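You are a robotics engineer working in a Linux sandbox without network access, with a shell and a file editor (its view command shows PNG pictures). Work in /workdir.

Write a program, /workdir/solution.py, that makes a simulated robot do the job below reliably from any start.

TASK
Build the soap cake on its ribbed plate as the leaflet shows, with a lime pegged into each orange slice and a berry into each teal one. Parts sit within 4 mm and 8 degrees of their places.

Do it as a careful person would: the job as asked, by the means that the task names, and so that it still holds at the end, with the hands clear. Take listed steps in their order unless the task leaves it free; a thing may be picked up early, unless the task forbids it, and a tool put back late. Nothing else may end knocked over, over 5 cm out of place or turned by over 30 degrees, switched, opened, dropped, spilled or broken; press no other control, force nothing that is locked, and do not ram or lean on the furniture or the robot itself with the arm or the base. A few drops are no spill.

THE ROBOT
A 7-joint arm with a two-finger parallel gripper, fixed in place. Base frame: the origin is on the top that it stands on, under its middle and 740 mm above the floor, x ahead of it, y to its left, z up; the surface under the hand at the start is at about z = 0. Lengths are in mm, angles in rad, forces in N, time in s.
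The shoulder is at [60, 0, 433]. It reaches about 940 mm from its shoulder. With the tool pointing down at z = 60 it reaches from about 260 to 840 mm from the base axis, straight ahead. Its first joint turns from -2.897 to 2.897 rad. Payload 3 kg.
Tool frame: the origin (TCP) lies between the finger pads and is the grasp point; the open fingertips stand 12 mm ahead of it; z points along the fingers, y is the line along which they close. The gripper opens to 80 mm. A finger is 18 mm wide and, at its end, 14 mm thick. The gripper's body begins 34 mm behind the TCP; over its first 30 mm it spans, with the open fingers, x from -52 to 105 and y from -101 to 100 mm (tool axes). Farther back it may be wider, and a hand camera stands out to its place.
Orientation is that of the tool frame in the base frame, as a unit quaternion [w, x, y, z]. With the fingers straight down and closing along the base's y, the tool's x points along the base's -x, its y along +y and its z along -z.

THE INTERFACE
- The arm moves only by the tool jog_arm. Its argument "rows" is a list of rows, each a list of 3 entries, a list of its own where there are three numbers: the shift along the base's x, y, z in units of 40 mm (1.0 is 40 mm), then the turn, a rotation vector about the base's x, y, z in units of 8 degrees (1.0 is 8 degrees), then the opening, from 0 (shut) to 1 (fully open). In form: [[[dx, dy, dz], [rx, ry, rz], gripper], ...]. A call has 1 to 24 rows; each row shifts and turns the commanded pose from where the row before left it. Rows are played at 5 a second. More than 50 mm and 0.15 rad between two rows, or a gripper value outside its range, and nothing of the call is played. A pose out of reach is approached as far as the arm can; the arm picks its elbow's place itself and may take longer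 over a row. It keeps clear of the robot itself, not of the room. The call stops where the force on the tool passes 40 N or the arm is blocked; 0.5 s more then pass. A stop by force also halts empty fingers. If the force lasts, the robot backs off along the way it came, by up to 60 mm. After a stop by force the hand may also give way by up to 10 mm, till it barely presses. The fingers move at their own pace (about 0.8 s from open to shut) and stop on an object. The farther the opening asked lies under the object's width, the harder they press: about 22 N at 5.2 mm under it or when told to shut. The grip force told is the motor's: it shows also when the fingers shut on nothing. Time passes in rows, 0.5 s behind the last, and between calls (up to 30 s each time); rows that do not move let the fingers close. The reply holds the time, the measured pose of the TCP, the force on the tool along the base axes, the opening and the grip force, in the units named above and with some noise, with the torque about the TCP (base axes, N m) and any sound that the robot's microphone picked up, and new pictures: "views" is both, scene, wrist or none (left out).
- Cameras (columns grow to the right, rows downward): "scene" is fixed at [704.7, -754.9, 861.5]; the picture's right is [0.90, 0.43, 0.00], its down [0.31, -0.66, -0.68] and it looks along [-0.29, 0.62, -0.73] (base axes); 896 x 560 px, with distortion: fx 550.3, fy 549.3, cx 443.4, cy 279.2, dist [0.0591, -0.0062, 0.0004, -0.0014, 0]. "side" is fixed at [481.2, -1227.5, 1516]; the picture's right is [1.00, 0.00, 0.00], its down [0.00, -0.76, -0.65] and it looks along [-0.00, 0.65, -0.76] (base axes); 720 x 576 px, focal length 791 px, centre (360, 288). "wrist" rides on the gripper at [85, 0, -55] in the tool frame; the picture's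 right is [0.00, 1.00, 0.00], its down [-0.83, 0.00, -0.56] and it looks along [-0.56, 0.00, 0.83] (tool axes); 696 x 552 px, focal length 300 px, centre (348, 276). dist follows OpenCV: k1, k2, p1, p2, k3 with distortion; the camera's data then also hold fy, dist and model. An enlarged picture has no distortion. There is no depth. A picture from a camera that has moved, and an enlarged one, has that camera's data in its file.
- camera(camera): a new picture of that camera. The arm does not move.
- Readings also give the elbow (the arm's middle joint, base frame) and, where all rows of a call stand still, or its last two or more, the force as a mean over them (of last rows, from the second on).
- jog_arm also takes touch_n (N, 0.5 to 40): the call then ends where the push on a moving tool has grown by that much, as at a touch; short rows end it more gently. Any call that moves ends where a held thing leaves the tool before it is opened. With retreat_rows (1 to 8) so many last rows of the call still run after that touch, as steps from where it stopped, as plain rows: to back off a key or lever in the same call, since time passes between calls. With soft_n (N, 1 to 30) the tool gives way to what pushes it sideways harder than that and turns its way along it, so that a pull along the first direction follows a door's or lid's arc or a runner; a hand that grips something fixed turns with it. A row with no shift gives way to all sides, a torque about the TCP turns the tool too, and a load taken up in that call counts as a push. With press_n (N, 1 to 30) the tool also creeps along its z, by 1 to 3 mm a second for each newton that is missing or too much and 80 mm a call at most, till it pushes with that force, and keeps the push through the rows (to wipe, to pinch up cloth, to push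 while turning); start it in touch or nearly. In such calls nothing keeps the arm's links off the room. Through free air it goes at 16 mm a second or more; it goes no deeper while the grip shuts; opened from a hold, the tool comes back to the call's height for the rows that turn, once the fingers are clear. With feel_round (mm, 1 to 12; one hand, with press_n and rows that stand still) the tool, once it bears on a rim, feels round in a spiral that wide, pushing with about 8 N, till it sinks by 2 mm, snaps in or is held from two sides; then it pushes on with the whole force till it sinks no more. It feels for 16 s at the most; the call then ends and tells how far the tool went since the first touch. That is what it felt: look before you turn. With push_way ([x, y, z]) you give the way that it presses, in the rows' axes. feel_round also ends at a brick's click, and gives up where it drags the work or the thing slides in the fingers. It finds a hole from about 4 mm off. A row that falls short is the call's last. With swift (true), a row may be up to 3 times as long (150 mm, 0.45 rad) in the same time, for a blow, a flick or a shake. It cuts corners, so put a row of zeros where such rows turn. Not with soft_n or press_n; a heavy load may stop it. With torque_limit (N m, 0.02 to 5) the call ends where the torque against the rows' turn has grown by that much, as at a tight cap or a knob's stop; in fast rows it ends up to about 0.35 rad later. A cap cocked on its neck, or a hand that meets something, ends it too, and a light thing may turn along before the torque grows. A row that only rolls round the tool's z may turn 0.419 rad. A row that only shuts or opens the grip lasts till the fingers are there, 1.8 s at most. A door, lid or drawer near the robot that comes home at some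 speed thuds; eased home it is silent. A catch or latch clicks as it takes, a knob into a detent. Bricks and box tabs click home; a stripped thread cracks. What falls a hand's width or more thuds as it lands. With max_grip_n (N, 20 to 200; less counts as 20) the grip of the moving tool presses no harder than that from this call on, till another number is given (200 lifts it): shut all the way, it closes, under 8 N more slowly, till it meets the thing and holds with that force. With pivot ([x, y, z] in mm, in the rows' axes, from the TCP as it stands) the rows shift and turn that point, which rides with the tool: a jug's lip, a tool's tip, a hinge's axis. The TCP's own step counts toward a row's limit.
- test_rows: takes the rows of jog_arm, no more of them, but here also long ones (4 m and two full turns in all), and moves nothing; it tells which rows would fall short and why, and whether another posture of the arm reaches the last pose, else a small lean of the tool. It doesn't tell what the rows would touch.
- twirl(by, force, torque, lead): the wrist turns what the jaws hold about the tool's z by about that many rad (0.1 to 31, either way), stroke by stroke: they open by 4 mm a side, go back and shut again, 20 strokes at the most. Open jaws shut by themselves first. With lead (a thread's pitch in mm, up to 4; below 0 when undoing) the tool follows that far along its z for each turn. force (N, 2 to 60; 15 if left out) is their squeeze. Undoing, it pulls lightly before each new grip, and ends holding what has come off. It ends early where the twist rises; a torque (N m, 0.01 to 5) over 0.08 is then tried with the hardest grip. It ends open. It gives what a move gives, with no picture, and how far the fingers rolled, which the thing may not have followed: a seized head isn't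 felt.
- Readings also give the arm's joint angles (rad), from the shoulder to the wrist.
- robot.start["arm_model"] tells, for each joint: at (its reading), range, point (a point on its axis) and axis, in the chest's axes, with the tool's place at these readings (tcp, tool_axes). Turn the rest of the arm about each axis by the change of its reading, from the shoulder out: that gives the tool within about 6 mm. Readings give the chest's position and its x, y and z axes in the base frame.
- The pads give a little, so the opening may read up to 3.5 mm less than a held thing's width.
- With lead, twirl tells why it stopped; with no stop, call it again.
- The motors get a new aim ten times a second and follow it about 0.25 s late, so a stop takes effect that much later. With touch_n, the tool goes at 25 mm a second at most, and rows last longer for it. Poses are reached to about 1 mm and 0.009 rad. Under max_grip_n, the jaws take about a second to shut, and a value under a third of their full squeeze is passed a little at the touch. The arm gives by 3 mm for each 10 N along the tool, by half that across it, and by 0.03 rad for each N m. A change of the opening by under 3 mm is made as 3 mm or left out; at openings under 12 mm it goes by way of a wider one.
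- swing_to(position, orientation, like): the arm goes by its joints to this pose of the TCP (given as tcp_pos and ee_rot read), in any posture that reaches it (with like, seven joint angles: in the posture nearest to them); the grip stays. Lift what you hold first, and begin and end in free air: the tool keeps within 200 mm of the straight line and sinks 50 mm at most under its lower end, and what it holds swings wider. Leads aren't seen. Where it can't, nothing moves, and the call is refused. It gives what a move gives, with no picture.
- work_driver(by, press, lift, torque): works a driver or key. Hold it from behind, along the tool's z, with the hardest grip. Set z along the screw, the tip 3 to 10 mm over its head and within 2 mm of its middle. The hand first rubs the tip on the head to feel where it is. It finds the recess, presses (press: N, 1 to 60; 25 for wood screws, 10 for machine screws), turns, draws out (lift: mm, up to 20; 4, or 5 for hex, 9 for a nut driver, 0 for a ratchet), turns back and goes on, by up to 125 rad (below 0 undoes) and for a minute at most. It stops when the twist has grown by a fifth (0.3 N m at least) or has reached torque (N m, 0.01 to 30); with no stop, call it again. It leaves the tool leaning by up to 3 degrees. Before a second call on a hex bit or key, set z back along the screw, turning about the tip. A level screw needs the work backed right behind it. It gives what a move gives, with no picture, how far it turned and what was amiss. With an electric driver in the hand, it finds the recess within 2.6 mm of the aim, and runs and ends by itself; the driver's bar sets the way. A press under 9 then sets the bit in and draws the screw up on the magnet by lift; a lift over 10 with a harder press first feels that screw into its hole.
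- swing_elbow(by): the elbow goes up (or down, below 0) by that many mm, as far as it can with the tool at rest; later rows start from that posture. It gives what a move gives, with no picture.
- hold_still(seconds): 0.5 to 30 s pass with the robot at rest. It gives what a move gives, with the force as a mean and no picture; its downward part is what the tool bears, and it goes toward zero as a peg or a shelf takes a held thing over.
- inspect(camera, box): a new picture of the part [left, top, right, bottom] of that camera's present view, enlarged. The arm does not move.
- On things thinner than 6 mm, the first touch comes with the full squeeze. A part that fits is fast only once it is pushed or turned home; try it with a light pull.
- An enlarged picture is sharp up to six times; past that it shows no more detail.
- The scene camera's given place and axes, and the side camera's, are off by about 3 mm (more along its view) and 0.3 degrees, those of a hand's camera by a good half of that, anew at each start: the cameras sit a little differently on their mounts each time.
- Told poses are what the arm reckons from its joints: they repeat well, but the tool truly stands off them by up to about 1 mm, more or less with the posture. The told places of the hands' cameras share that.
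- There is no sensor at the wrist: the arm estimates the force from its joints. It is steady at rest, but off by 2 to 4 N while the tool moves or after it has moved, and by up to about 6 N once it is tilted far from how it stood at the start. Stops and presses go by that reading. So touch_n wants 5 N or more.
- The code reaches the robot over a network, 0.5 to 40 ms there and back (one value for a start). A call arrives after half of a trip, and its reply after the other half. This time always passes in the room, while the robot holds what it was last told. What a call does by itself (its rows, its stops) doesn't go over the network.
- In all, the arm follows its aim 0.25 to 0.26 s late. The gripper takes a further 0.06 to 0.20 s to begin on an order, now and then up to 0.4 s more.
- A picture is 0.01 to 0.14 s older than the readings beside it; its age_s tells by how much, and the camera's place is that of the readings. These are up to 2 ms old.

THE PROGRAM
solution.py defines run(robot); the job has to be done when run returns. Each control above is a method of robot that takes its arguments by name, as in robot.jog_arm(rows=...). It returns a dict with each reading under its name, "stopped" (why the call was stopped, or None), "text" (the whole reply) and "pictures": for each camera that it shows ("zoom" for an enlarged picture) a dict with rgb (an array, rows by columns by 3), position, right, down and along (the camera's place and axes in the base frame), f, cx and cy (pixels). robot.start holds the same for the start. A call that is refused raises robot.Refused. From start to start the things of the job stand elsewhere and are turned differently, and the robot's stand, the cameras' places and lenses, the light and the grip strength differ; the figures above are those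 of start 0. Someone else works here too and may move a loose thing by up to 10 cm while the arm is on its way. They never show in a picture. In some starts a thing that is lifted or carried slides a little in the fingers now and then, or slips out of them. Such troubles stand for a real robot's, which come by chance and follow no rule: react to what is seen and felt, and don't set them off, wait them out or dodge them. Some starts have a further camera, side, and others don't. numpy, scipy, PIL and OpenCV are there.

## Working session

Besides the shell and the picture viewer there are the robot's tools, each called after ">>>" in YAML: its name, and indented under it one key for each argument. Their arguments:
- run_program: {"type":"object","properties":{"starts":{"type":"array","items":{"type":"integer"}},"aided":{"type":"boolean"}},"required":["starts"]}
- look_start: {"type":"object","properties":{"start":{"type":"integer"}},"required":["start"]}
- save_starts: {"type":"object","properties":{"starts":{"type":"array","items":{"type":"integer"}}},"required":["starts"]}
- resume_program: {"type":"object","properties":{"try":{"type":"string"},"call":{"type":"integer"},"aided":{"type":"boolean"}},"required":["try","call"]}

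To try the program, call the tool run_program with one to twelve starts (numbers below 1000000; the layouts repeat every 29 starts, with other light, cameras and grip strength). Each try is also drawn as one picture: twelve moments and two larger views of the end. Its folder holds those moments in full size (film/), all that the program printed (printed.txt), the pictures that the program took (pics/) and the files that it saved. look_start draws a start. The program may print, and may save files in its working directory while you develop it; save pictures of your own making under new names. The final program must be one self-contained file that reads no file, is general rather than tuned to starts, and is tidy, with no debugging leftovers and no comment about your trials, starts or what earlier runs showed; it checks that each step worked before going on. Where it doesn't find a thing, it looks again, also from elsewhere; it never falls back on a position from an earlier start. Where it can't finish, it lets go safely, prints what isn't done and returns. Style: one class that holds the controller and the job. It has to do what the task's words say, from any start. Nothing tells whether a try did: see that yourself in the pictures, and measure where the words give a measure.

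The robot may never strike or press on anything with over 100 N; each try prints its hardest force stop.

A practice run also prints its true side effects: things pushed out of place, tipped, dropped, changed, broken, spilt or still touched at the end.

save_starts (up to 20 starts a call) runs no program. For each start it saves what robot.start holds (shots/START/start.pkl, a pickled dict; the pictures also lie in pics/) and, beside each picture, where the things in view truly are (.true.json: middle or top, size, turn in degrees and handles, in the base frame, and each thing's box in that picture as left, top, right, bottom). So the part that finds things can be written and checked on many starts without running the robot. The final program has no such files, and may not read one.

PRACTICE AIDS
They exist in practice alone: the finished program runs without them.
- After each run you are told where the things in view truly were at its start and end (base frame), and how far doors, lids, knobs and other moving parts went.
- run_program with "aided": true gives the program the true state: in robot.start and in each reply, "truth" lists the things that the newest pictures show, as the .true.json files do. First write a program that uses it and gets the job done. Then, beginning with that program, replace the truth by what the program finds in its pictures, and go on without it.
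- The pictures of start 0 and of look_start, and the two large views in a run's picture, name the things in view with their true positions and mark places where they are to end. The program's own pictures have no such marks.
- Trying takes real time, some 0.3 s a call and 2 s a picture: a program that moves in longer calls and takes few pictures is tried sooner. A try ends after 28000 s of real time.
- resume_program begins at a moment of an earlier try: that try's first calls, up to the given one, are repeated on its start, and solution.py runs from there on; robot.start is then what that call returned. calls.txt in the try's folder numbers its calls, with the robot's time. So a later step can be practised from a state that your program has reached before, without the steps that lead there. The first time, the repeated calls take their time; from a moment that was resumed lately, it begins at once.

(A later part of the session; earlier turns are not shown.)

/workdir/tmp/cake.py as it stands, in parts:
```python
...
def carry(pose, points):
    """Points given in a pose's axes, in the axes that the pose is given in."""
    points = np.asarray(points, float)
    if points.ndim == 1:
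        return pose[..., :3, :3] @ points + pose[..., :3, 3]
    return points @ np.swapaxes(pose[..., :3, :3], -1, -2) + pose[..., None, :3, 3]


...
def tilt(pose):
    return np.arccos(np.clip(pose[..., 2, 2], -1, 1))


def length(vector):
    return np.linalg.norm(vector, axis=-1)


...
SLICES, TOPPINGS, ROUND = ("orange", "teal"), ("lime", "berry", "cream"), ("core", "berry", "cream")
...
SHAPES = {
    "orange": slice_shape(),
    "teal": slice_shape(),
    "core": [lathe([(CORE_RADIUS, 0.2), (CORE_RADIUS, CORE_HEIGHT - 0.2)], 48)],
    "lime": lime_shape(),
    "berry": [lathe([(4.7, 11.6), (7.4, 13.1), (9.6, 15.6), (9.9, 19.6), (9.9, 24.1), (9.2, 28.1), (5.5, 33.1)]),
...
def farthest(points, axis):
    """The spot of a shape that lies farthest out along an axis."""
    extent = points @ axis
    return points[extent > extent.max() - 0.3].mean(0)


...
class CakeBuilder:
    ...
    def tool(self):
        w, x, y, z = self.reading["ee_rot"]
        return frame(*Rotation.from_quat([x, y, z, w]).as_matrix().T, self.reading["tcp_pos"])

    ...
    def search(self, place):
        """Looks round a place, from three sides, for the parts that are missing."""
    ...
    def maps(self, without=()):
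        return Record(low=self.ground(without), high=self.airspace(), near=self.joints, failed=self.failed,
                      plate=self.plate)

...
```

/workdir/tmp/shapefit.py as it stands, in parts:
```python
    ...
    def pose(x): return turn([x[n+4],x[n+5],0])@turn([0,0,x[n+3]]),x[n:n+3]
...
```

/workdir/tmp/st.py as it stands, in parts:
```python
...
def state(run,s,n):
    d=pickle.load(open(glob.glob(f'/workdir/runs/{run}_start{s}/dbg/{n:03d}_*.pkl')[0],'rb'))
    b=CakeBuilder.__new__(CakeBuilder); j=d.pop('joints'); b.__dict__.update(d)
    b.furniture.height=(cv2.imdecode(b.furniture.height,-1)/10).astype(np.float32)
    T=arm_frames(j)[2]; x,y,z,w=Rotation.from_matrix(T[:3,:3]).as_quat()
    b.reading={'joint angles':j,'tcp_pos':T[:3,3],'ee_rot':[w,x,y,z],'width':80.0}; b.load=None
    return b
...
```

>>> run_program:
  starts: [241,242,243,244,245,246,247,248,249,250,251,252]

```text
start 241: the program ran to its end; ended at 942 s after 748 calls; force stops 0; side effects: none; picture: runs/050_start241/film.png
truly, at the start (base frame, mm): lemongrass soap slice middle [392.0, 422.0, 20.0], turned -123.0 degrees; pegged soap lime middle [342.0, 159.0, 16.0], turned -41.0 degrees; mint soap slice middle [546.0, 239.0, 29.0], turned -96.0 degrees; soap berry middle [281.0, 112.0, 17.0], turned 35.0 degrees; lemongrass soap slice middle [696.0, 209.0, 29.0], turned -66.0 degrees; pegged soap lime middle [226.0, -150.0, 25.0], turned -104.0 degrees; mint soap slice middle [697.0, 465.0, 27.0], turned 65.0 degrees; soap berry middle [454.0, -168.0, 26.0], turned 76.0 degrees; lemongrass soap slice middle [730.0, 309.0, 29.0], turned 135.0 degrees; pegged soap lime middle [527.0, -74.0, 25.0], turned 75.0 degrees; mint soap slice middle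 [586.0, -28.0, 29.0], turned 158.0 degrees; soap berry middle [398.0, -261.0, 26.0], turned -25.0 degrees; lemongrass soap slice middle [603.0, 182.0, 29.0], turned 135.0 degrees; pegged soap lime middle [409.0, -43.0, 25.0], turned -115.0 degrees; mint soap slice middle [828.0, 154.0, 29.0], turned 178.0 degrees; soap berry middle [469.0, -84.0, 26.0], turned 71.0 degrees
truly, at the end (base frame, mm): lemongrass soap slice middle [506.0, 126.0, 45.0], turned 44.0 degrees; pegged soap lime middle [506.0, 45.0, 69.0], turned -135.0 degrees; mint soap slice middle [464.0, 30.0, 45.0], turned -90.0 degrees; soap berry middle [407.0, 86.0, 70.0], turned -25.0 degrees; lemongrass soap slice middle [425.0, 47.0, 45.0], turned -136.0 degrees; pegged soap lime middle [424.0, 127.0, 69.0], turned -135.0 degrees; mint soap slice middle [410.0, 86.0, 45.0], turned 180.0 degrees; soap berry middle [522.0, 87.0, 70.0], turned 159.0 degrees; lemongrass soap slice middle [504.0, 47.0, 45.0], turned -45.0 degrees; pegged soap lime middle [507.0, 129.0, 69.0], turned 135.0 degrees; mint soap slice middle [520.0, 87.0, 45.0], turned 0.0 degrees; soap berry middle [464.0, 28.0, 70.0], turned -28.0 degrees; lemongrass soap slice middle [426.0, 126.0, 45.0], turned 135.0 degrees; pegged soap lime middle [424.0, 45.0, 69.0], turned -45.0 degrees; mint soap slice middle [466.0, 142.0, 45.0], turned 90.0 degrees; soap berry middle [466.0, 144.0, 70.0], turned 68.0 degrees
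350MB 847s 4 setbacks; The cake is complete.

start 242: the program ran to its end; ended at 933 s after 739 calls; force stops 0; side effects: none; picture: runs/050_start242/film.png
truly, at the start (base frame, mm): lemongrass soap slice middle [556.0, 241.0, 29.0], turned 46.0 degrees; pegged soap lime middle [302.0, 118.0, 16.0], turned -150.0 degrees; mint soap slice middle [517.0, 342.0, 23.0], turned -147.0 degrees; soap berry middle [188.0, -52.0, 26.0], turned 7.0 degrees; lemongrass soap slice middle [834.0, 142.0, 29.0], turned 135.0 degrees; pegged soap lime middle [217.0, -159.0, 25.0], turned 114.0 degrees; mint soap slice middle [715.0, 432.0, 29.0], turned -178.0 degrees; soap berry middle [541.0, -117.0, 26.0], turned -13.0 degrees; lemongrass soap slice middle [789.0, 202.0, 29.0], turned 35.0 degrees; pegged soap lime middle [523.0, -42.0, 25.0], turned 48.0 degrees; mint soap slice middle [643.0, 41.0, 29.0], turned -85.0 degrees; soap berry middle [378.0, -267.0, 26.0], turned 33.0 degrees; lemongrass soap slice middle [603.0, 182.0, 29.0], turned 135.0 degrees; pegged soap lime middle [422.0, -50.0, 25.0], turned 37.0 degrees; mint soap slice middle [805.0, 361.0, 26.0], turned 140.0 degrees; soap berry middle [606.0, -19.0, 26.0], turned 132.0 degrees
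truly, at the end (base frame, mm): lemongrass soap slice middle [505.0, 126.0, 45.0], turned 45.0 degrees; pegged soap lime middle [508.0, 44.0, 69.0], turned 45.0 degrees; mint soap slice middle [465.0, 142.0, 45.0], turned 91.0 degrees; soap berry middle [465.0, 145.0, 70.0], turned -89.0 degrees; lemongrass soap slice middle [506.0, 46.0, 45.0], turned -45.0 degrees; pegged soap lime middle [425.0, 128.0, 69.0], turned 45.0 degrees; mint soap slice middle [409.0, 85.0, 45.0], turned 180.0 degrees; soap berry middle [466.0, 27.0, 70.0], turned -12.0 degrees; lemongrass soap slice middle [425.0, 47.0, 45.0], turned -135.0 degrees; pegged soap lime middle [507.0, 128.0, 69.0], turned 135.0 degrees; mint soap slice middle [520.0, 87.0, 45.0], turned 0.0 degrees; soap berry middle [523.0, 87.0, 70.0], turned 101.0 degrees; lemongrass soap slice middle [426.0, 126.0, 45.0], turned 135.0 degrees; pegged soap lime middle [423.0, 45.0, 69.0], turned 136.0 degrees; mint soap slice middle [466.0, 30.0, 45.0], turned -90.0 degrees; soap berry middle [406.0, 85.0, 70.0], turned 134.0 degrees
348MB 868s 2 setbacks; The cake is complete.

start 243: the program ran to its end; ended at 932 s after 759 calls; force stops 0; side effects: none; picture: runs/050_start243/film.png
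truly, at the start (base frame, mm): lemongrass soap slice middle [564.0, 208.0, 29.0], turned 81.0 degrees; pegged soap lime middle [228.0, 24.0, 16.0], turned -95.0 degrees; mint soap slice middle [392.0, 309.0, 20.0], turned -117.0 degrees; soap berry middle [233.0, -174.0, 26.0], turned 77.0 degrees; lemongrass soap slice middle [740.0, 169.0, 29.0], turned -10.0 degrees; pegged soap lime middle [380.0, 186.0, 16.0], turned -21.0 degrees; mint soap slice middle [666.0, 419.0, 29.0], turned 136.0 degrees; soap berry middle [453.0, -208.0, 26.0], turned 146.0 degrees; lemongrass soap slice middle [782.0, 340.0, 29.0], turned -38.0 degrees; pegged soap lime middle [394.0, -15.0, 25.0], turned 32.0 degrees; mint soap slice middle [628.0, 28.0, 29.0], turned 151.0 degrees; soap berry middle [328.0, -236.0, 26.0], turned 49.0 degrees; lemongrass soap slice middle [617.0, 147.0, 29.0], turned 136.0 degrees; pegged soap lime middle [451.0, -63.0, 16.0], turned -60.0 degrees; mint soap slice middle [667.0, 246.0, 29.0], turned 135.0 degrees; soap berry middle [402.0, -175.0, 26.0], turned -161.0 degrees
truly, at the end (base frame, mm): lemongrass soap slice middle [426.0, 46.0, 45.0], turned -134.0 degrees; pegged soap lime middle [425.0, 128.0, 69.0], turned 44.0 degrees; mint soap slice middle [466.0, 30.0, 45.0], turned -90.0 degrees; soap berry middle [465.0, 28.0, 70.0], turned 22.0 degrees; lemongrass soap slice middle [505.0, 46.0, 45.0], turned -46.0 degrees; pegged soap lime middle [424.0, 43.0, 69.0], turned -45.0 degrees; mint soap slice middle [465.0, 143.0, 45.0], turned 90.0 degrees; soap berry middle [524.0, 86.0, 70.0], turned 164.0 degrees; lemongrass soap slice middle [426.0, 126.0, 45.0], turned 135.0 degrees; pegged soap lime middle [507.0, 45.0, 69.0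], turned 45.0 degrees; mint soap slice middle [522.0, 86.0, 45.0], turned 0.0 degrees; soap berry middle [466.0, 145.0, 70.0], turned 156.0 degrees; lemongrass soap slice middle [504.0, 124.0, 45.0], turned 45.0 degrees; pegged soap lime middle [506.0, 127.0, 69.0], turned 134.0 degrees; mint soap slice middle [409.0, 85.0, 45.0], turned -180.0 degrees; soap berry middle [407.0, 85.0, 70.0], turned -88.0 degrees
359MB 855s 0 setbacks; The cake is complete.

start 244: the program ran to its end; ended at 1179 s after 920 calls; force stops 0; side effects: none; picture: runs/050_start244/film.png
truly, at the start (base frame, mm): lemongrass soap slice middle [568.0, 190.0, 29.0], turned 117.0 degrees; pegged soap lime middle [179.0, -38.0, 25.0], turned 162.0 degrees; mint soap slice middle [347.0, 247.0, 20.0], turned 132.0 degrees; soap berry middle [174.0, -157.0, 18.0], turned -47.0 degrees; lemongrass soap slice middle [732.0, 181.0, 29.0], turned 135.0 degrees; pegged soap lime middle [224.0, 5.0, 25.0], turned 106.0 degrees; mint soap slice middle [426.0, 322.0, 20.0], turned -25.0 degrees; soap berry middle [403.0, -26.0, 26.0], turned 90.0 degrees; lemongrass soap slice middle [663.0, 225.0, 29.0], turned 35.0 degrees; pegged soap lime middle [379.0, -141.0, 29.0], turned 74.0 degrees; mint soap slice middle [662.0, 103.0, 29.0], turned 49.0 degrees; soap berry middle [250.0, -204.0, 26.0], turned -64.0 degrees; lemongrass soap slice middle [600.0, 2.0, 29.0], turned 70.0 degrees; pegged soap lime middle [438.0, -49.0, 16.0], turned -154.0 degrees; mint soap slice middle [805.0, 360.0, 26.0], turned 59.0 degrees; soap berry middle [507.0, -67.0, 26.0], turned -103.0 degrees
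truly, at the end (base frame, mm): lemongrass soap slice middle [427.0, 46.0, 45.0], turned -135.0 degrees; pegged soap lime middle [425.0, 128.0, 69.0], turned -135.0 degrees; mint soap slice middle [466.0, 142.0, 45.0], turned 90.0 degrees; soap berry middle [523.0, 86.0, 70.0], turned 48.0 degrees; lemongrass soap slice middle [427.0, 126.0, 45.0], turned 135.0 degrees; pegged soap lime middle [506.0, 46.0, 69.0], turned -135.0 degrees; mint soap slice middle [521.0, 86.0, 45.0], turned 0.0 degrees; soap berry middle [466.0, 145.0, 70.0], turned 117.0 degrees; lemongrass soap slice middle [505.0, 125.0, 45.0], turned 45.0 degrees; pegged soap lime middle [425.0, 45.0, 69.0], turned 134.0 degrees; mint soap slice middle [411.0, 86.0, 45.0], turned -180.0 degrees; soap berry middle [465.0, 29.0, 70.0], turned -97.0 degrees; lemongrass soap slice middle [504.0, 48.0, 45.0], turned -45.0 degrees; pegged soap lime middle [508.0, 127.0, 69.0], turned -45.0 degrees; mint soap slice middle [465.0, 31.0, 45.0], turned -89.0 degrees; soap berry middle [408.0, 86.0, 70.0], turned -142.0 degrees
364MB 1021s 1 setbacks; The cake is complete.

start 245: the program ran to its end; ended at 1036 s after 806 calls; force stops 0; side effects: none; picture: runs/050_start245/film.png
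truly, at the start (base frame, mm): lemongrass soap slice middle [697.0, 411.0, 29.0], turned 158.0 degrees; pegged soap lime middle [180.0, 6.0, 16.0], turned 85.0 degrees; mint soap slice middle [382.0, 324.0, 20.0], turned -37.0 degrees; soap berry middle [173.0, -116.0, 26.0], turned 163.0 degrees; lemongrass soap slice middle [741.0, 307.0, 29.0], turned -63.0 degrees; pegged soap lime middle [251.0, 26.0, 25.0], turned -22.0 degrees; mint soap slice middle [569.0, 319.0, 29.0], turned 134.0 degrees; soap berry middle [366.0, -48.0, 30.0], turned -135.0 degrees; lemongrass soap slice middle [846.0, 219.0, 29.0], turned -49.0 degrees; pegged soap lime middle [439.0, -37.0, 16.0], turned 116.0 degrees; mint soap slice middle [512.0, -71.0, 29.0], turned 137.0 degrees; soap berry middle [320.0, -215.0, 26.0], turned 161.0 degrees; lemongrass soap slice middle [692.0, 70.0, 29.0], turned -81.0 degrees; pegged soap lime middle [574.0, -44.0, 25.0], turned -139.0 degrees; mint soap slice middle [666.0, 246.0, 29.0], turned 135.0 degrees; soap berry middle [442.0, -136.0, 26.0], turned -64.0 degrees
truly, at the end (base frame, mm): lemongrass soap slice middle [505.0, 47.0, 45.0], turned -45.0 degrees; pegged soap lime middle [426.0, 126.0, 69.0], turned -134.0 degrees; mint soap slice middle [466.0, 31.0, 45.0], turned -91.0 degrees; soap berry middle [466.0, 28.0, 70.0], turned -132.0 degrees; lemongrass soap slice middle [425.0, 47.0, 45.0], turned -136.0 degrees; pegged soap lime middle [507.0, 45.0, 69.0], turned -136.0 degrees; mint soap slice middle [410.0, 86.0, 45.0], turned -180.0 degrees; soap berry middle [523.0, 86.0, 70.0], turned 179.0 degrees; lemongrass soap slice middle [427.0, 125.0, 45.0], turned 135.0 degrees; pegged soap lime middle [508.0, 127.0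, 69.0], turned 134.0 degrees; mint soap slice middle [521.0, 87.0, 45.0], turned 0.0 degrees; soap berry middle [464.0, 145.0, 70.0], turned -21.0 degrees; lemongrass soap slice middle [505.0, 125.0, 45.0], turned 45.0 degrees; pegged soap lime middle [424.0, 46.0, 69.0], turned -45.0 degrees; mint soap slice middle [465.0, 143.0, 45.0], turned 90.0 degrees; soap berry middle [407.0, 86.0, 70.0], turned -18.0 degrees
371MB 901s 0 setbacks; The cake is complete.

start 246: the program ran to its end; ended at 877 s after 717 calls; force stops 0; side effects: none; picture: runs/050_start246/film.png
truly, at the start (base frame, mm): lemongrass soap slice middle [624.0, 304.0, 29.0], turned -141.0 degrees; pegged soap lime middle [196.0, -121.0, 25.0], turned 77.0 degrees; mint soap slice middle [671.0, 406.0, 29.0], turned -62.0 degrees; soap berry middle [344.0, 163.0, 17.0], turned 126.0 degrees; lemongrass soap slice middle [768.0, 152.0, 29.0], turned 23.0 degrees; pegged soap lime middle [260.0, 102.0, 16.0], turned 40.0 degrees; mint soap slice middle [390.0, 302.0, 20.0], turned 47.0 degrees; soap berry middle [549.0, -110.0, 26.0], turned -76.0 degrees; lemongrass soap slice middle [730.0, 309.0, 29.0], turned 135.0 degrees; pegged soap lime middle [473.0, -144.0, 25.0], turned 113.0 degrees; mint soap slice middle [638.0, 44.0, 29.0], turned -15.0 degrees; soap berry middle [395.0, -217.0, 26.0], turned 88.0 degrees; lemongrass soap slice middle [603.0, 182.0, 29.0], turned 135.0 degrees; pegged soap lime middle [516.0, -51.0, 25.0], turned 25.0 degrees; mint soap slice middle [667.0, 246.0, 29.0], turned 135.0 degrees; soap berry middle [463.0, -94.0, 26.0], turned 59.0 degrees
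truly, at the end (base frame, mm): lemongrass soap slice middle [505.0, 46.0, 45.0], turned -46.0 degrees; pegged soap lime middle [424.0, 128.0, 69.0], turned 45.0 degrees; mint soap slice middle [465.0, 31.0, 45.0], turned -90.0 degrees; soap berry middle [465.0, 29.0, 70.0], turned 98.0 degrees; lemongrass soap slice middle [505.0, 126.0, 45.0], turned 46.0 degrees; pegged soap lime middle [507.0, 45.0, 69.0], turned 45.0 degrees; mint soap slice middle [409.0, 86.0, 45.0], turned -179.0 degrees; soap berry middle [522.0, 86.0, 70.0], turned -31.0 degrees; lemongrass soap slice middle [425.0, 126.0, 45.0], turned 135.0 degrees; pegged soap lime middle [424.0, 46.0, 69.0], turned -46.0 degrees; mint soap slice middle [520.0, 86.0, 45.0], turned 0.0 degrees; soap berry middle [465.0, 145.0, 70.0], turned 163.0 degrees; lemongrass soap slice middle [425.0, 47.0, 45.0], turned -135.0 degrees; pegged soap lime middle [507.0, 129.0, 69.0], turned 135.0 degrees; mint soap slice middle [464.0, 143.0, 45.0], turned 91.0 degrees; soap berry middle [405.0, 87.0, 70.0], turned 15.0 degrees
340MB 783s 1 setbacks; The cake is complete.

start 247: the program ran to its end; ended at 952 s after 744 calls; force stops 0; side effects: none; picture: runs/050_start247/film.png
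truly, at the start (base frame, mm): lemongrass soap slice middle [486.0, 403.0, 20.0], turned -26.0 degrees; pegged soap lime middle [322.0, 152.0, 16.0], turned -37.0 degrees; mint soap slice middle [421.0, 253.0, 24.0], turned 3.0 degrees; soap berry middle [235.0, 61.0, 17.0], turned 129.0 degrees; lemongrass soap slice middle [810.0, 121.0, 29.0], turned -131.0 degrees; pegged soap lime middle [280.0, 83.0, 16.0], turned 73.0 degrees; mint soap slice middle [627.0, 369.0, 29.0], turned -132.0 degrees; soap berry middle [464.0, -22.0, 18.0], turned -62.0 degrees; lemongrass soap slice middle [730.0, 309.0, 29.0], turned 135.0 degrees; pegged soap lime middle [564.0, -51.0, 25.0], turned 103.0 degrees; mint soap slice middle [673.0, 75.0, 29.0], turned 113.0 degrees; soap berry middle [269.0, -202.0, 26.0], turned -46.0 degrees; lemongrass soap slice middle [603.0, 182.0, 29.0], turned 135.0 degrees; pegged soap lime middle [517.0, -115.0, 25.0], turned -156.0 degrees; mint soap slice middle [667.0, 246.0, 29.0], turned 135.0 degrees; soap berry middle [450.0, -175.0, 26.0], turned 55.0 degrees
truly, at the end (base frame, mm): lemongrass soap slice middle [504.0, 48.0, 45.0], turned -45.0 degrees; pegged soap lime middle [506.0, 46.0, 69.0], turned -135.0 degrees; mint soap slice middle [465.0, 31.0, 45.0], turned -91.0 degrees; soap berry middle [465.0, 28.0, 70.0], turned -179.0 degrees; lemongrass soap slice middle [426.0, 127.0, 45.0], turned 135.0 degrees; pegged soap lime middle [425.0, 129.0, 69.0], turned 46.0 degrees; mint soap slice middle [465.0, 143.0, 45.0], turned 90.0 degrees; soap berry middle [524.0, 86.0, 70.0], turned -114.0 degrees; lemongrass soap slice middle [505.0, 126.0, 45.0], turned 45.0 degrees; pegged soap lime middle [507.0, 129.0, 69.0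], turned -45.0 degrees; mint soap slice middle [521.0, 87.0, 45.0], turned 0.0 degrees; soap berry middle [465.0, 145.0, 70.0], turned 125.0 degrees; lemongrass soap slice middle [425.0, 47.0, 45.0], turned -135.0 degrees; pegged soap lime middle [424.0, 45.0, 69.0], turned -45.0 degrees; mint soap slice middle [410.0, 87.0, 45.0], turned 180.0 degrees; soap berry middle [407.0, 87.0, 70.0], turned 72.0 degrees
366MB 844s 1 setbacks; The cake is complete.

start 248: the program ran to its end; ended at 919 s after 730 calls; force stops 0; side effects: none; picture: runs/050_start248/film.png
truly, at the start (base frame, mm): lemongrass soap slice middle [549.0, 394.0, 20.0], turned 15.0 degrees; pegged soap lime middle [395.0, 205.0, 16.0], turned 177.0 degrees; mint soap slice middle [460.0, 329.0, 20.0], turned -30.0 degrees; soap berry middle [279.0, 63.0, 26.0], turned 102.0 degrees; lemongrass soap slice middle [750.0, 153.0, 29.0], turned 127.0 degrees; pegged soap lime middle [194.0, -40.0, 25.0], turned -20.0 degrees; mint soap slice middle [706.0, 467.0, 26.0], turned -30.0 degrees; soap berry middle [527.0, -79.0, 26.0], turned -144.0 degrees; lemongrass soap slice middle [733.0, 287.0, 29.0], turned 124.0 degrees; pegged soap lime middle [327.0, -88.0, 29.0], turned -135.0 degrees; mint soap slice middle [662.0, 94.0, 29.0], turned -150.0 degrees; soap berry middle [303.0, -224.0, 26.0], turned -55.0 degrees; lemongrass soap slice middle [594.0, 204.0, 29.0], turned 55.0 degrees; pegged soap lime middle [595.0, 6.0, 25.0], turned 167.0 degrees; mint soap slice middle [667.0, 246.0, 29.0], turned 135.0 degrees; soap berry middle [435.0, -195.0, 26.0], turned -123.0 degrees
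truly, at the end (base frame, mm): lemongrass soap slice middle [505.0, 47.0, 45.0], turned -46.0 degrees; pegged soap lime middle [425.0, 45.0, 69.0], turned 135.0 degrees; mint soap slice middle [521.0, 85.0, 45.0], turned 0.0 degrees; soap berry middle [466.0, 27.0, 70.0], turned 131.0 degrees; lemongrass soap slice middle [505.0, 125.0, 45.0], turned 45.0 degrees; pegged soap lime middle [424.0, 127.0, 69.0], turned 44.0 degrees; mint soap slice middle [410.0, 86.0, 45.0], turned -180.0 degrees; soap berry middle [523.0, 86.0, 70.0], turned -122.0 degrees; lemongrass soap slice middle [426.0, 126.0, 45.0], turned 135.0 degrees; pegged soap lime middle [506.0, 45.0, 69.0], turned -135.0 degrees; mint soap slice middle [466.0, 30.0, 45.0], turned -90.0 degrees; soap berry middle [407.0, 86.0, 70.0], turned -58.0 degrees; lemongrass soap slice middle [426.0, 47.0, 45.0], turned -136.0 degrees; pegged soap lime middle [508.0, 127.0, 69.0], turned 134.0 degrees; mint soap slice middle [465.0, 142.0, 45.0], turned 91.0 degrees; soap berry middle [465.0, 145.0, 70.0], turned -34.0 degrees
345MB 816s 1 setbacks; The cake is complete.

start 249: the program ran to its end; ended at 1053 s after 790 calls; force stops 0; side effects: none; picture: runs/050_start249/film.png
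truly, at the start (base frame, mm): lemongrass soap slice middle [168.0, 364.0, 29.0], turned 23.0 degrees; pegged soap lime middle [179.0, -117.0, 25.0], turned 37.0 degrees; mint soap slice middle [84.0, 537.0, 20.0], turned -138.0 degrees; soap berry middle [235.0, 64.0, 26.0], turned 116.0 degrees; lemongrass soap slice middle [389.0, 445.0, 29.0], turned -180.0 degrees; pegged soap lime middle [284.0, -149.0, 25.0], turned -83.0 degrees; mint soap slice middle [277.0, 563.0, 29.0], turned -126.0 degrees; soap berry middle [410.0, 284.0, 26.0], turned -85.0 degrees; lemongrass soap slice middle [488.0, 448.0, 29.0], turned -172.0 degrees; pegged soap lime middle [345.0, 77.0, 16.0], turned 1.0 degrees; mint soap slice middle [437.0, 361.0, 29.0], turned -150.0 degrees; soap berry middle [354.0, -162.0, 26.0], turned 89.0 degrees; lemongrass soap slice middle [297.0, 355.0, 29.0], turned -180.0 degrees; pegged soap lime middle [452.0, 112.0, 25.0], turned -99.0 degrees; mint soap slice middle [306.0, 462.0, 29.0], turned 140.0 degrees; soap berry middle [423.0, 204.0, 26.0], turned 119.0 degrees
truly, at the end (base frame, mm): lemongrass soap slice middle [212.0, 191.0, 45.0], turned 180.0 degrees; pegged soap lime middle [210.0, 191.0, 69.0], turned 90.0 degrees; mint soap slice middle [229.0, 151.0, 45.0], turned -135.0 degrees; soap berry middle [227.0, 150.0, 70.0], turned -151.0 degrees; lemongrass soap slice middle [324.0, 191.0, 45.0], turned 0.0 degrees; pegged soap lime middle [267.0, 133.0, 69.0], turned 0.0 degrees; mint soap slice middle [307.0, 231.0, 45.0], turned 45.0 degrees; soap berry middle [308.0, 232.0, 70.0], turned -76.0 degrees; lemongrass soap slice middle [268.0, 247.0, 45.0], turned 90.0 degrees; pegged soap lime middle [328.0, 192.0,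 69.0], turned -90.0 degrees; mint soap slice middle [227.0, 229.0, 45.0], turned 135.0 degrees; soap berry middle [226.0, 231.0, 70.0], turned -141.0 degrees; lemongrass soap slice middle [267.0, 135.0, 45.0], turned -90.0 degrees; pegged soap lime middle [269.0, 250.0, 69.0], turned 0.0 degrees; mint soap slice middle [307.0, 150.0, 45.0], turned -45.0 degrees; soap berry middle [308.0, 149.0, 70.0], turned 143.0 degrees
364MB 930s 0 setbacks; The cake is complete.

start 250: the program ran to its end; ended at 1240 s after 950 calls; force stops 0; side effects: none; picture: runs/050_start250/film.png
truly, at the start (base frame, mm): lemongrass soap slice middle [680.0, 487.0, 24.0], turned -151.0 degrees; pegged soap lime middle [269.0, 117.0, 16.0], turned 103.0 degrees; mint soap slice middle [592.0, 286.0, 29.0], turned 19.0 degrees; soap berry middle [183.0, -149.0, 26.0], turned 116.0 degrees; lemongrass soap slice middle [824.0, 170.0, 29.0], turned -43.0 degrees; pegged soap lime middle [157.0, -124.0, 25.0], turned 130.0 degrees; mint soap slice middle [784.0, 399.0, 24.0], turned -79.0 degrees; soap berry middle [489.0, -139.0, 26.0], turned 139.0 degrees; lemongrass soap slice middle [730.0, 309.0, 29.0], turned 135.0 degrees; pegged soap lime middle [404.0, -31.0, 25.0], turned -153.0 degrees; mint soap slice middle [708.0, 92.0, 29.0], turned 154.0 degrees; soap berry middle [424.0, -226.0, 26.0], turned 28.0 degrees; lemongrass soap slice middle [631.0, 147.0, 29.0], turned -22.0 degrees; pegged soap lime middle [455.0, -159.0, 16.0], turned 93.0 degrees; mint soap slice middle [666.0, 246.0, 29.0], turned 135.0 degrees; soap berry middle [620.0, -40.0, 26.0], turned -98.0 degrees
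truly, at the end (base frame, mm): lemongrass soap slice middle [504.0, 46.0, 45.0], turned -45.0 degrees; pegged soap lime middle [506.0, 43.0, 69.0], turned 45.0 degrees; mint soap slice middle [464.0, 30.0, 45.0], turned -90.0 degrees; soap berry middle [183.0, -149.0, 26.0], turned 116.0 degrees; lemongrass soap slice middle [425.0, 125.0, 45.0], turned 135.0 degrees; pegged soap lime middle [108.0, -69.0, 7.0], turned -112.0 degrees; mint soap slice middle [465.0, 141.0, 45.0], turned 90.0 degrees; soap berry middle [550.0, -101.0, 19.0], turned 114.0 degrees; lemongrass soap slice middle [505.0, 127.0, 45.0], turned 46.0 degrees; pegged soap lime middle [424.0, 46.0, 69.0], turned -46.0 degrees; mint soap slice middle [409.0, 87.0, 45.0], turned -180.0 degrees; soap berry middle [424.0, -226.0, 26.0], turned 28.0 degrees; lemongrass soap slice middle [425.0, 47.0, 45.0], turned -136.0 degrees; pegged soap lime middle [507.0, 129.0, 69.0], turned -45.0 degrees; mint soap slice middle [521.0, 87.0, 45.0], turned 0.0 degrees; soap berry middle [620.0, -40.0, 26.0], turned -98.0 degrees
370MB 1070s 17 setbacks; CUT

start 251: the program ran to its end; ended at 941 s after 740 calls; force stops 0; side effects: none; picture: runs/050_start251/film.png
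truly, at the start (base frame, mm): lemongrass soap slice middle [538.0, 247.0, 29.0], turned 135.0 degrees; pegged soap lime middle [371.0, 173.0, 16.0], turned -62.0 degrees; mint soap slice middle [528.0, 378.0, 20.0], turned 130.0 degrees; soap berry middle [270.0, 78.0, 17.0], turned 100.0 degrees; lemongrass soap slice middle [876.0, 188.0, 29.0], turned 169.0 degrees; pegged soap lime middle [209.0, -186.0, 25.0], turned -19.0 degrees; mint soap slice middle [449.0, 471.0, 20.0], turned -54.0 degrees; soap berry middle [489.0, -129.0, 26.0], turned 147.0 degrees; lemongrass soap slice middle [768.0, 347.0, 29.0], turned -57.0 degrees; pegged soap lime middle [472.0, -77.0, 16.0], turned 140.0 degrees; mint soap slice middle [609.0, 2.0, 29.0], turned -171.0 degrees; soap berry middle [274.0, -235.0, 26.0], turned 139.0 degrees; lemongrass soap slice middle [603.0, 182.0, 29.0], turned 135.0 degrees; pegged soap lime middle [537.0, -67.0, 25.0], turned -171.0 degrees; mint soap slice middle [666.0, 246.0, 29.0], turned 135.0 degrees; soap berry middle [429.0, -175.0, 26.0], turned 137.0 degrees
truly, at the end (base frame, mm): lemongrass soap slice middle [426.0, 47.0, 45.0], turned -134.0 degrees; pegged soap lime middle [506.0, 45.0, 69.0], turned -134.0 degrees; mint soap slice middle [409.0, 85.0, 45.0], turned -180.0 degrees; soap berry middle [464.0, 28.0, 70.0], turned 127.0 degrees; lemongrass soap slice middle [504.0, 48.0, 45.0], turned -45.0 degrees; pegged soap lime middle [423.0, 126.0, 69.0], turned 45.0 degrees; mint soap slice middle [465.0, 30.0, 45.0], turned -90.0 degrees; soap berry middle [523.0, 86.0, 70.0], turned 165.0 degrees; lemongrass soap slice middle [425.0, 125.0, 45.0], turned 135.0 degrees; pegged soap lime middle [506.0, 128.0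, 69.0], turned -45.0 degrees; mint soap slice middle [521.0, 86.0, 45.0], turned 0.0 degrees; soap berry middle [464.0, 146.0, 70.0], turned 141.0 degrees; lemongrass soap slice middle [505.0, 126.0, 45.0], turned 46.0 degrees; pegged soap lime middle [425.0, 45.0, 69.0], turned -45.0 degrees; mint soap slice middle [465.0, 143.0, 45.0], turned 91.0 degrees; soap berry middle [406.0, 85.0, 70.0], turned 178.0 degrees
364MB 851s 0 setbacks; The cake is complete.

start 252: the program ran to its end; ended at 1004 s after 796 calls; force stops 0; side effects: none; picture: runs/050_start252/film.png
truly, at the start (base frame, mm): lemongrass soap slice middle [312.0, 223.0, 20.0], turned -100.0 degrees; pegged soap lime middle [235.0, 6.0, 25.0], turned -101.0 degrees; mint soap slice middle [585.0, 334.0, 29.0], turned -141.0 degrees; soap berry middle [287.0, 90.0, 17.0], turned -178.0 degrees; lemongrass soap slice middle [805.0, 158.0, 29.0], turned 75.0 degrees; pegged soap lime middle [161.0, -130.0, 25.0], turned -131.0 degrees; mint soap slice middle [683.0, 480.0, 26.0], turned 31.0 degrees; soap berry middle [550.0, -99.0, 26.0], turned -28.0 degrees; lemongrass soap slice middle [887.0, 211.0, 29.0], turned 170.0 degrees; pegged soap lime middle [327.0, -88.0, 29.0], turned -135.0 degrees; mint soap slice middle [705.0, 79.0, 29.0], turned -67.0 degrees; soap berry middle [256.0, -174.0, 26.0], turned 33.0 degrees; lemongrass soap slice middle [586.0, 201.0, 29.0], turned -33.0 degrees; pegged soap lime middle [494.0, -85.0, 25.0], turned -146.0 degrees; mint soap slice middle [667.0, 246.0, 29.0], turned 135.0 degrees; soap berry middle [635.0, -23.0, 26.0], turned -33.0 degrees
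truly, at the end (base frame, mm): lemongrass soap slice middle [426.0, 127.0, 45.0], turned 134.0 degrees; pegged soap lime middle [506.0, 46.0, 69.0], turned -135.0 degrees; mint soap slice middle [521.0, 86.0, 45.0], turned 0.0 degrees; soap berry middle [465.0, 146.0, 70.0], turned -89.0 degrees; lemongrass soap slice middle [504.0, 48.0, 45.0], turned -45.0 degrees; pegged soap lime middle [424.0, 129.0, 69.0], turned -135.0 degrees; mint soap slice middle [409.0, 87.0, 45.0], turned 179.0 degrees; soap berry middle [524.0, 86.0, 70.0], turned 8.0 degrees; lemongrass soap slice middle [505.0, 125.0, 45.0], turned 45.0 degrees; pegged soap lime middle [423.0, 46.0, 69.0], turned -45.0 degrees; mint soap slice middle [465.0, 31.0, 45.0], turned -90.0 degrees; soap berry middle [464.0, 28.0, 70.0], turned 66.0 degrees; lemongrass soap slice middle [425.0, 47.0, 45.0], turned -135.0 degrees; pegged soap lime middle [507.0, 128.0, 69.0], turned -45.0 degrees; mint soap slice middle [465.0, 143.0, 45.0], turned 90.0 degrees; soap berry middle [406.0, 86.0, 70.0], turned 21.0 degrees
364MB 884s 1 setbacks; The cake is complete.
```

```bash
cd /workdir; python tmp/lg.py 050 250 -m 90 | cut -c1-190
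```

```text
== 050_start250
 317 PICK teal [784.9 400.8 21.9] t13 h-79 cost 5.5 w53/79 [788. 403. 45.] lean 30 cam 29 sl 5 -> [520. 86. 25.] t0 l41 2s #43 call 274
   324 fit reach_for teal #44 d [-1.5 -2.2 1. ] r [-0. 0. 0.] sup 1.00
 358 PICK teal [706.9 92. 28.6] t0 h154 cost 4.3 w53/59 [708. 94. 49.] lean 23 cam 23 sl 0 -> [408. 86. 25.] t0 l22 1s #48 call 303
   382 fit check_load teal #51 d [-2.2 -0.1 -0.2] r [ 0.8 -11.7 1. ] sup 0.70
   382 ### Setback: the teal part slid in the fingers.
   387 fit check_load teal #52 d [ 2.1 -0. 0.2] r [-0.5 11.6 -0.7] sup 0.79
   387 ### Setback: the teal part slid in the fingers.
   393 fit check_load teal #53 d [-2.2 -0. -0.2] r [ 0.6 -11.7 0.8] sup 0.70
   393 ### Setback: the teal part slid in the fingers.
   398 fit check_load teal #54 d [ 1.2 -0.4 1.8] r [ 1.7 -0.3 0.3] sup 0.81
   405 descend [ 274. -260. 49.] lean 35 cam 35 sl 3 to -0.7 short 2.8 err [0.2 0.4] 0.1deg F [-2. 0.9 0.1] STOP
   423 rec teal [ 266.8 -250.1 28.9] t0 h45 sup 0.83 n3 #55
 612 PICK lime [ 453.3 -158.4 17.2] t94 h103 cost 1.9 w46/60 [ 447. -154. 23.] lean 3 cam -3 sl 0 -> [558. 275. 18.] t94 l3 12s #93 call 490
   667 rec lime [569.6 285.9 16.9] t93 h173 sup 1.08 n3 #97
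 766 PICK lime [268. 116.9 16.5] t0 h103 cost 0.4 w13/39 [269. 117. 33.] lean 15 cam 15 sl 0 -> [505. 45. 52.] t0 l15 4s #116 call 607
   789 hole measure_holes #120 None
 799 PICK lime [ 156.3 -124.2 25.7] t0 h-50 cost 4.9 w46/72 [ 158. -126. 33.] lean 35 cam 35 sl -0 way [ 37. -44.] -> [423. 127. 53.] t5 l30 38s #122 
   830 SEARCH [ 157. -124. 10.] {'lime': 1}
   841 ### Setback: the fingers missed the lime part.
   841 SEARCH [701. 244. 0.] {'lime': 1}
   860 ### Setback: not found yet: lime.
   860 SEARCH [ 305. -152. 0.] {'lime': 1}
   879 ### Setback: not found yet: lime.
   879 SEARCH [362. 188. 0.] {'lime': 1}
   908 rec lime [108.2 -68.7 8. ] t94 h58 sup 0.63 n3 #124
   908 ### Setback: no grasp for any lime part.
   908 SEARCH [644. -95. 0.] {'lime': 1}
   930 ### Setback: not found yet: lime.
   930 SEARCH [503. 46. 0.] {'lime': 1}
   962 rec lime [108.3 -69. 7.9] t94 h61 sup 0.64 n3 #126
   962 ### Setback: no grasp for any lime part.
   962 SEARCH [701. 244. 0.] {'lime': 1}
   991 ### Setback: not found yet: lime.
   991 SEARCH [ 305. -152. 0.] {'lime': 1}
   1033 rec lime [108.3 -69. 8. ] t94 h59 sup 0.63 n3 #128
   1033 ### Setback: no grasp for any lime part.
   1033 SEARCH [362. 188. 0.] {'lime': 1}
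   1079 rec lime [108.9 -69.1 8.6] t94 h53 sup 1.03 n2 #130
   1079 ### Setback: no grasp for any lime part.
   1079 SEARCH [644. -95. 0.] {'lime': 1}
   1100 ### Setback: not found yet: lime.
   1100 SEARCH [503. 46. 0.] {'lime': 1}
   1136 rec lime [108.1 -69. 7.9] t94 h58 sup 0.67 n3 #132
   1136 ### Setback: no grasp for any lime part.
   1136 SEARCH [701. 244. 0.] {'lime': 1}
   1183 rec lime [110.3 -70.2 10.4] t95 h51 sup 0.39 n3 #134
   1183 rec lime [108.2 -69. 8. ] t94 h57 sup 0.74 n5 #135
   1183 ### Setback: no grasp for any lime part.
   1183 SEARCH [ 305. -152. 0.] {'lime': 1}
   1240 rec lime [108.3 -69. 7.9] t95 h50 sup 0.59 n3 #137
   1240 ### Setback: no grasp for any lime part.
   1240 CUT #139 6
   1240 ### The cake is complete.
```

```bash
cd /workdir; python tmp/lg.py 050 250 -a 795 832 | cut -c1-190; for d in runs/0[2-5]*_start*; do s=${d##*start}; if [ $((s % 29)) = 18 ] && [ -f $d/log.txt ]; then echo "-- $d"; grep -A5 -E "PICK lime \[ *15[4-9]" $d/log.txt | sed 's/  */ /g' | cut -c1-170 | grep -v hole; fi; done; cd tmp; cat > q1.py <<'EOF'
from st import *
import time
b=state('050',250,122)
body=SHAPES['lime'][0]
tipsl=np.array([farthest(body,-Y),farthest(body,Y)])
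part=[p for p in b.parts if p.kind=='lime' and p.pose[0,3]<170][0]
berry=[p for p in b.parts if p.kind=='berry' and p.pose[0,3]<190][0]
for wo in ([part],[part,berry]):
  for f in (b.plan_set_aside,b.plan_onto_cake):
    t=time.time(); p=f(part,b.maps(wo))
    if p: print(len(wo),f.__name__,f'{p.cost:.1f}',p.width,p.opening.round(),'lean',(180-np.degrees(tilt(p.tool))).round(),'sl',p.tool[2,1].round(2),carry(p.hold,tipsl)[:,::2].ravel(),f'{time.time()-t:.0f}s')
    else: print(f.__name__,None)
EOF
python q1.py
```

```text
 795 descend [505. 44. 86.] lean 13 cam 13 sl -2 to -0.7 short 0.2 err [ 0.4 -0.8] 0.2deg F [-0.3 1. 1.4]
 799 fit confirm lime #121 d [ 0.9 -1.3 0.4] r [-0.5 -0.4 0.1] sup 1.05
 799 PICK lime [ 156.3 -124.2 25.7] t0 h-50 cost 4.9 w46/72 [ 158. -126. 33.] lean 35 cam 35 sl -0 way [ 37. -44.] -> [423. 127. 53.] t5 l30 38s #122 call 635
 815 fit reach_for lime #123 d [0.4 0.2 0.1] r [0. 0. 0.1] sup 1.05
 824 descend to 0.0 short 0.4 err [ 0.4 -0. ] 0.4deg F [-0.1 1.1 0.5]
 825 closed 0.0 15.1
 830 SEARCH [ 157. -124. 10.] {'lime': 1}
-- runs/022_start18
 709 PICK lime [ 156.9 -124.9 25.6] t0 h130 cost 4.9 w46/72 [ 158. -127. 31.] lean 35 cam 35 sl -0 way [ 39. -47.] -> [425. 127. 53.] t5 l30 2s #107 call 563
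 715 fit pick lime #108 d [ 0.6 -0.4 0. ] r [0. 0. 0.1] sup 1.05
 723 descend to 0.0 short -0.7 err [ 0.1 -0.4] 0.1deg F [0.4 0.7 2.1] 
 725 closed 46.0 25.7
 729 fit check_load lime #109 d [-0.3 0. 0.3] r [-0.1 0. -0. ] sup 1.00
 733 fit check_load lime #110 d [-0.3 0. 0.3] r [0.4 0.4 0.2] sup 0.98
-- runs/026_start134
 752 PICK lime [ 156.4 -124.8 25.5] t0 h-50 cost 5.1 w46/72 [ 158. -127. 31.] lean 35 cam 35 sl -0 way [ 37. -44.] -> [424. 127. 53.] t5 l30 5s #116 call 614
 761 fit reach_for lime #117 d [ 0.7 -0.1 0. ] r [0. 0. 0.1] sup 1.05
 770 descend to 0.0 short 0.0 err [-0.3 -0.1] 0.3deg F [0.4 2.2 0.1] 
 771 closed 46.0 22.2
 776 fit check_load lime #118 d [0.3 0.3 0.5] r [-0.1 -0.2 -0.2] sup 1.01
 779 fit check_load lime #119 d [-0.2 0.1 0.1] r [ 0.1 -0.4 0.1] sup 1.00
-- runs/031_start192
 802 PICK lime [ 156.7 -124.6 25.2] t0 h130 cost 5.0 w46/72 [ 158. -127. 33.] lean 35 cam 35 sl -0 way [ 37. -45.] -> [424. 128. 53.] t5 l30 17s #118 call 629
 817 fit reach_for lime #119 d [ 0.6 -0.1 0. ] r [0. 0. 0.] sup 1.05
 826 descend to 0.0 short -0.3 err [ 0.3 -0.6] 0.1deg F [-2.1 -1.5 3.2] 
 828 closed 46.0 22.8
 833 fit check_load lime #120 d [0.3 0.2 0.4] r [-0.2 1. -0.1] sup 1.00
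 836 fit check_load lime #121 d [-0.1 0. 0.1] r [0.1 0.2 0.2] sup 1.01
-- runs/045_start221
 949 PICK lime [ 156.8 -124.8 25. ] t0 h130 cost 19.0 w28/34 [ 161. -124. 42.] lean 40 cam 40 sl -0 way [87. 7.] -> [425. 127. 52.] t0 l40 2s #138 call 747
 955 fit reach_for lime #139 d [0.9 0.2 0. ] r [-0. 0. -0.1] sup 0.98
 965 descend to 0.0 short -0.4 err [-0.5 0.2] 0.2deg F [-2.4 0. -1.5] 
 967 closed 11.0 21.8
 971 fit check_load lime #140 d [0.7 0.2 0.8] r [ 0.2 1. -0.8] sup 0.47
 975 fit check_load lime #141 d [-0.2 0. -0. ] r [ 0.3 -0.3 0.1] sup 0.47
-- runs/050_start250
 799 PICK lime [ 156.3 -124.2 25.7] t0 h-50 cost 4.9 w46/72 [ 158. -126. 33.] lean 35 cam 35 sl -0 way [ 37. -44.] -> [423. 127. 53.] t5 l30 38s #122 call 635
 815 fit reach_for lime #123 d [0.4 0.2 0.1] r [0. 0. 0.1] sup 1.05
 824 descend to 0.0 short 0.4 err [ 0.4 -0. ] 0.4deg F [-0.1 1.1 0.5] 
 825 closed 0.0 15.1
 830 SEARCH [ 157. -124. 10.] {'lime': 1}
 841 ### Setback: the fingers missed the lime part.
1 plan_set_aside 3.0 45.78440907804876 72.0 lean 35.0 sl -0.0 [-1.14  4.84  1.48  6.68] 3s
1 plan_onto_cake 4.9 45.816216250672106 72.0 lean 35.0 sl -0.0 [-3.2  9.4 -3.2  9.4] 10s
2 plan_set_aside 2.9 45.78440907804876 72.0 lean 35.0 sl -0.0 [-1.14  2.34  1.48  4.18] 3s
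2 plan_onto_cake 4.9 45.816216250672106 72.0 lean 35.0 sl -0.0 [-3.2  9.4 -3.2  9.4] 11s
```

```bash
cd /workdir/tmp; cat > holds.py <<'EOF'
"""statistics of holds and their outcomes"""
from st import *
import re,sys,collections
body=SHAPES['lime'][0]
rows=[]
for d in sorted(glob.glob('/workdir/runs/0*_start*')):
    run,s=d.split('/')[-1].split('_start')
    if run not in sys.argv[1].split(',') or not glob.glob(d+'/log.txt'): continue
    L=open(d+'/log.txt').read().split('\n')
    for i,l in enumerate(L):
        m=re.search(r'PICK (\w+) \[(.*?)\] t(\d+) h(\S+) cost (\S+).*? w(\d+)/(\d+) \[(.*?)\] lean (\d+) cam (\S+) sl (\S+)',l)
        if not m: continue
        out,hold,closed='ok',None,None
        for k in L[i+1:]:
            if 'PICK' in k: break
            if 'closed' in k and closed is None: closed=float(k.split()[2])
            h=re.search(r'check_load \w+ #(\d+)',k)
            if h and hold is None: hold=int(h[1])
            for w in ('missed','slipped','slid'):
                if w in k and out in('ok','slid'): out=w
        if closed is None: continue
        kind,mid,t,w,tcp=m[1],np.array(m[2].split(),float),int(m[3]),int(m[6]),np.array(m[8].split(),float)
        rows.append((run,s,l.split()[0],kind,t,w,float(m[5]),int(m[9]),m[11],tcp-mid,out,closed))
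def cls(r):
    kind,t,w,off=r[3],r[4],r[5],r[9]
    if kind=='lime' and w>42 and t<10:
        o=off+[0,0,3.6]; return f'lime tips standing d{int(length(o)//1.0) if length(o)>7 else 7}'
    if kind=='lime': return f"lime {'tips' if w>42 else 'peg' if w>24 else 'faces'} t{0 if t<20 else 90 if t<150 else 180}"
    if kind in SLICES: return f'slice w{w} dz{int(off[2]//5*5)}'
    return f'{kind} w{w} t{int(t>20)}'
C=collections.defaultdict(collections.Counter)
for r in rows: C[cls(r)][r[10]]+=1
for k in sorted(C): print(k,dict(C[k]))
for r in rows:
    if r[10]=='missed': print(*r)
EOF
python holds.py 023,024,025,026,027,028,029,031,032,044,045,047,050
```

```text
berry w20 t0 {'ok': 345, 'missed': 6}
berry w20 t1 {'ok': 42, 'slid': 1, 'missed': 1}
berry w21 t1 {'ok': 21}
berry w33 t1 {'ok': 1}
core w54 t0 {'ok': 111, 'slipped': 3, 'slid': 2}
cream w32 t0 {'ok': 87, 'slid': 1}
cream w32 t1 {'ok': 5, 'slid': 1}
lime faces t0 {'ok': 403, 'slid': 6, 'missed': 2}
lime peg t0 {'missed': 1, 'ok': 1}
lime peg t90 {'missed': 2, 'ok': 53, 'slid': 1}
lime tips standing d10 {'ok': 2}
lime tips standing d11 {'ok': 11, 'slipped': 1, 'missed': 3, 'slid': 1}
lime tips standing d12 {'ok': 2}
lime tips standing d13 {'slipped': 1, 'ok': 1}
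lime tips standing d14 {'slipped': 3}
lime tips standing d7 {'ok': 2}
lime tips standing d9 {'ok': 7}
lime tips t180 {'slid': 1}
lime tips t90 {'ok': 69, 'slipped': 11, 'missed': 2, 'slid': 1}
slice w40 dz-5 {'ok': 12}
slice w40 dz0 {'ok': 1}
slice w53 dz10 {'ok': 46, 'slid': 1, 'slipped': 1}
slice w53 dz15 {'ok': 168, 'slipped': 6, 'slid': 6, 'missed': 1}
slice w53 dz20 {'ok': 36, 'slipped': 2, 'slid': 3}
slice w53 dz5 {'ok': 516, 'slid': 3, 'slipped': 7, 'missed': 2}
slice w54 dz0 {'slid': 1, 'ok': 1}
slice w54 dz10 {'ok': 14, 'slid': 2, 'missed': 1}
slice w54 dz15 {'ok': 10, 'slid': 3}
slice w54 dz20 {'ok': 7}
slice w54 dz5 {'ok': 53, 'slipped': 2}
slice w59 dz15 {'ok': 5, 'slid': 2}
slice w59 dz20 {'ok': 10, 'slid': 1}
slice w61 dz20 {'ok': 8}
slice w61 dz25 {'ok': 9}
slice w62 dz25 {'ok': 1}
023 11 132 lime 98 32 3.3 3 3 [1.1 1.7 9. ] missed 0.0
023 6 952 berry 0 20 0.3 0 -0 [ 0.4  0.3 11.4] missed 0.0
024 30 167 lime 0 19 11.1 60 -0 [ 7.6  3.7 15.3] missed 0.0
025 92 751 berry 0 20 0.4 7 0 [-0.2 -0.5  9.6] missed 0.0
026 120 508 lime 96 31 4.5 21 2 [ 3.9  5.1 10.7] missed 0.0
029 147 883 lime 0 45 13.0 43 -0 [ 6.7 -2.8  5.5] missed 0.0
029 159 852 berry 0 20 0.3 0 -0 [-0.4 -0.4 12. ] missed 0.0
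031 177 893 berry 91 20 3.9 31 -0 [ 7.1 -7.6  7.4] missed 0.0
031 184 851 berry 0 20 2.9 22 -0 [ 2.1 -1.2 11.5] missed 0.0
031 187 216 orange 0 53 1.9 30 0 [-2.1 -2.5  9.8] missed 0.0
031 190 788 berry 0 20 0.5 0 -0 [-0.4 -0.1  9.1] missed 0.0
044 211 699 lime 0 12 7.6 63 -0 [ -7.9 -17.4  13.1] missed 0.0
044 214 800 lime 98 46 7.7 8 0 [ 1.  -1.1  8.2] missed 0.0
045 219 714 lime 0 28 18.4 53 0 [ 8.   5.7 15.6] missed 0.0
045 221 709 lime 93 46 6.3 10 -0 [ 3.  -3.3  7.2] missed 0.6
045 225 545 teal 0 53 1.5 8 0 [ 0.6  0.6 16.9] missed 0.0
047 229 912 berry 0 20 3.9 30 0 [ 3.   0.7 11. ] missed 0.0
047 234 880 lime 0 46 9.1 40 0 [ 9.4 -5.4  0.8] missed 0.0
047 235 169 orange 14 54 3.7 31 2 [10.6 -1.8 14.6] missed 0.0
050 244 312 orange 0 53 0.1 0 -0 [ 0.2 -0.3  8.3] missed 0.0
050 250 799 lime 0 46 4.9 35 -0 [ 1.7 -1.8  7.3] missed 0.0
```

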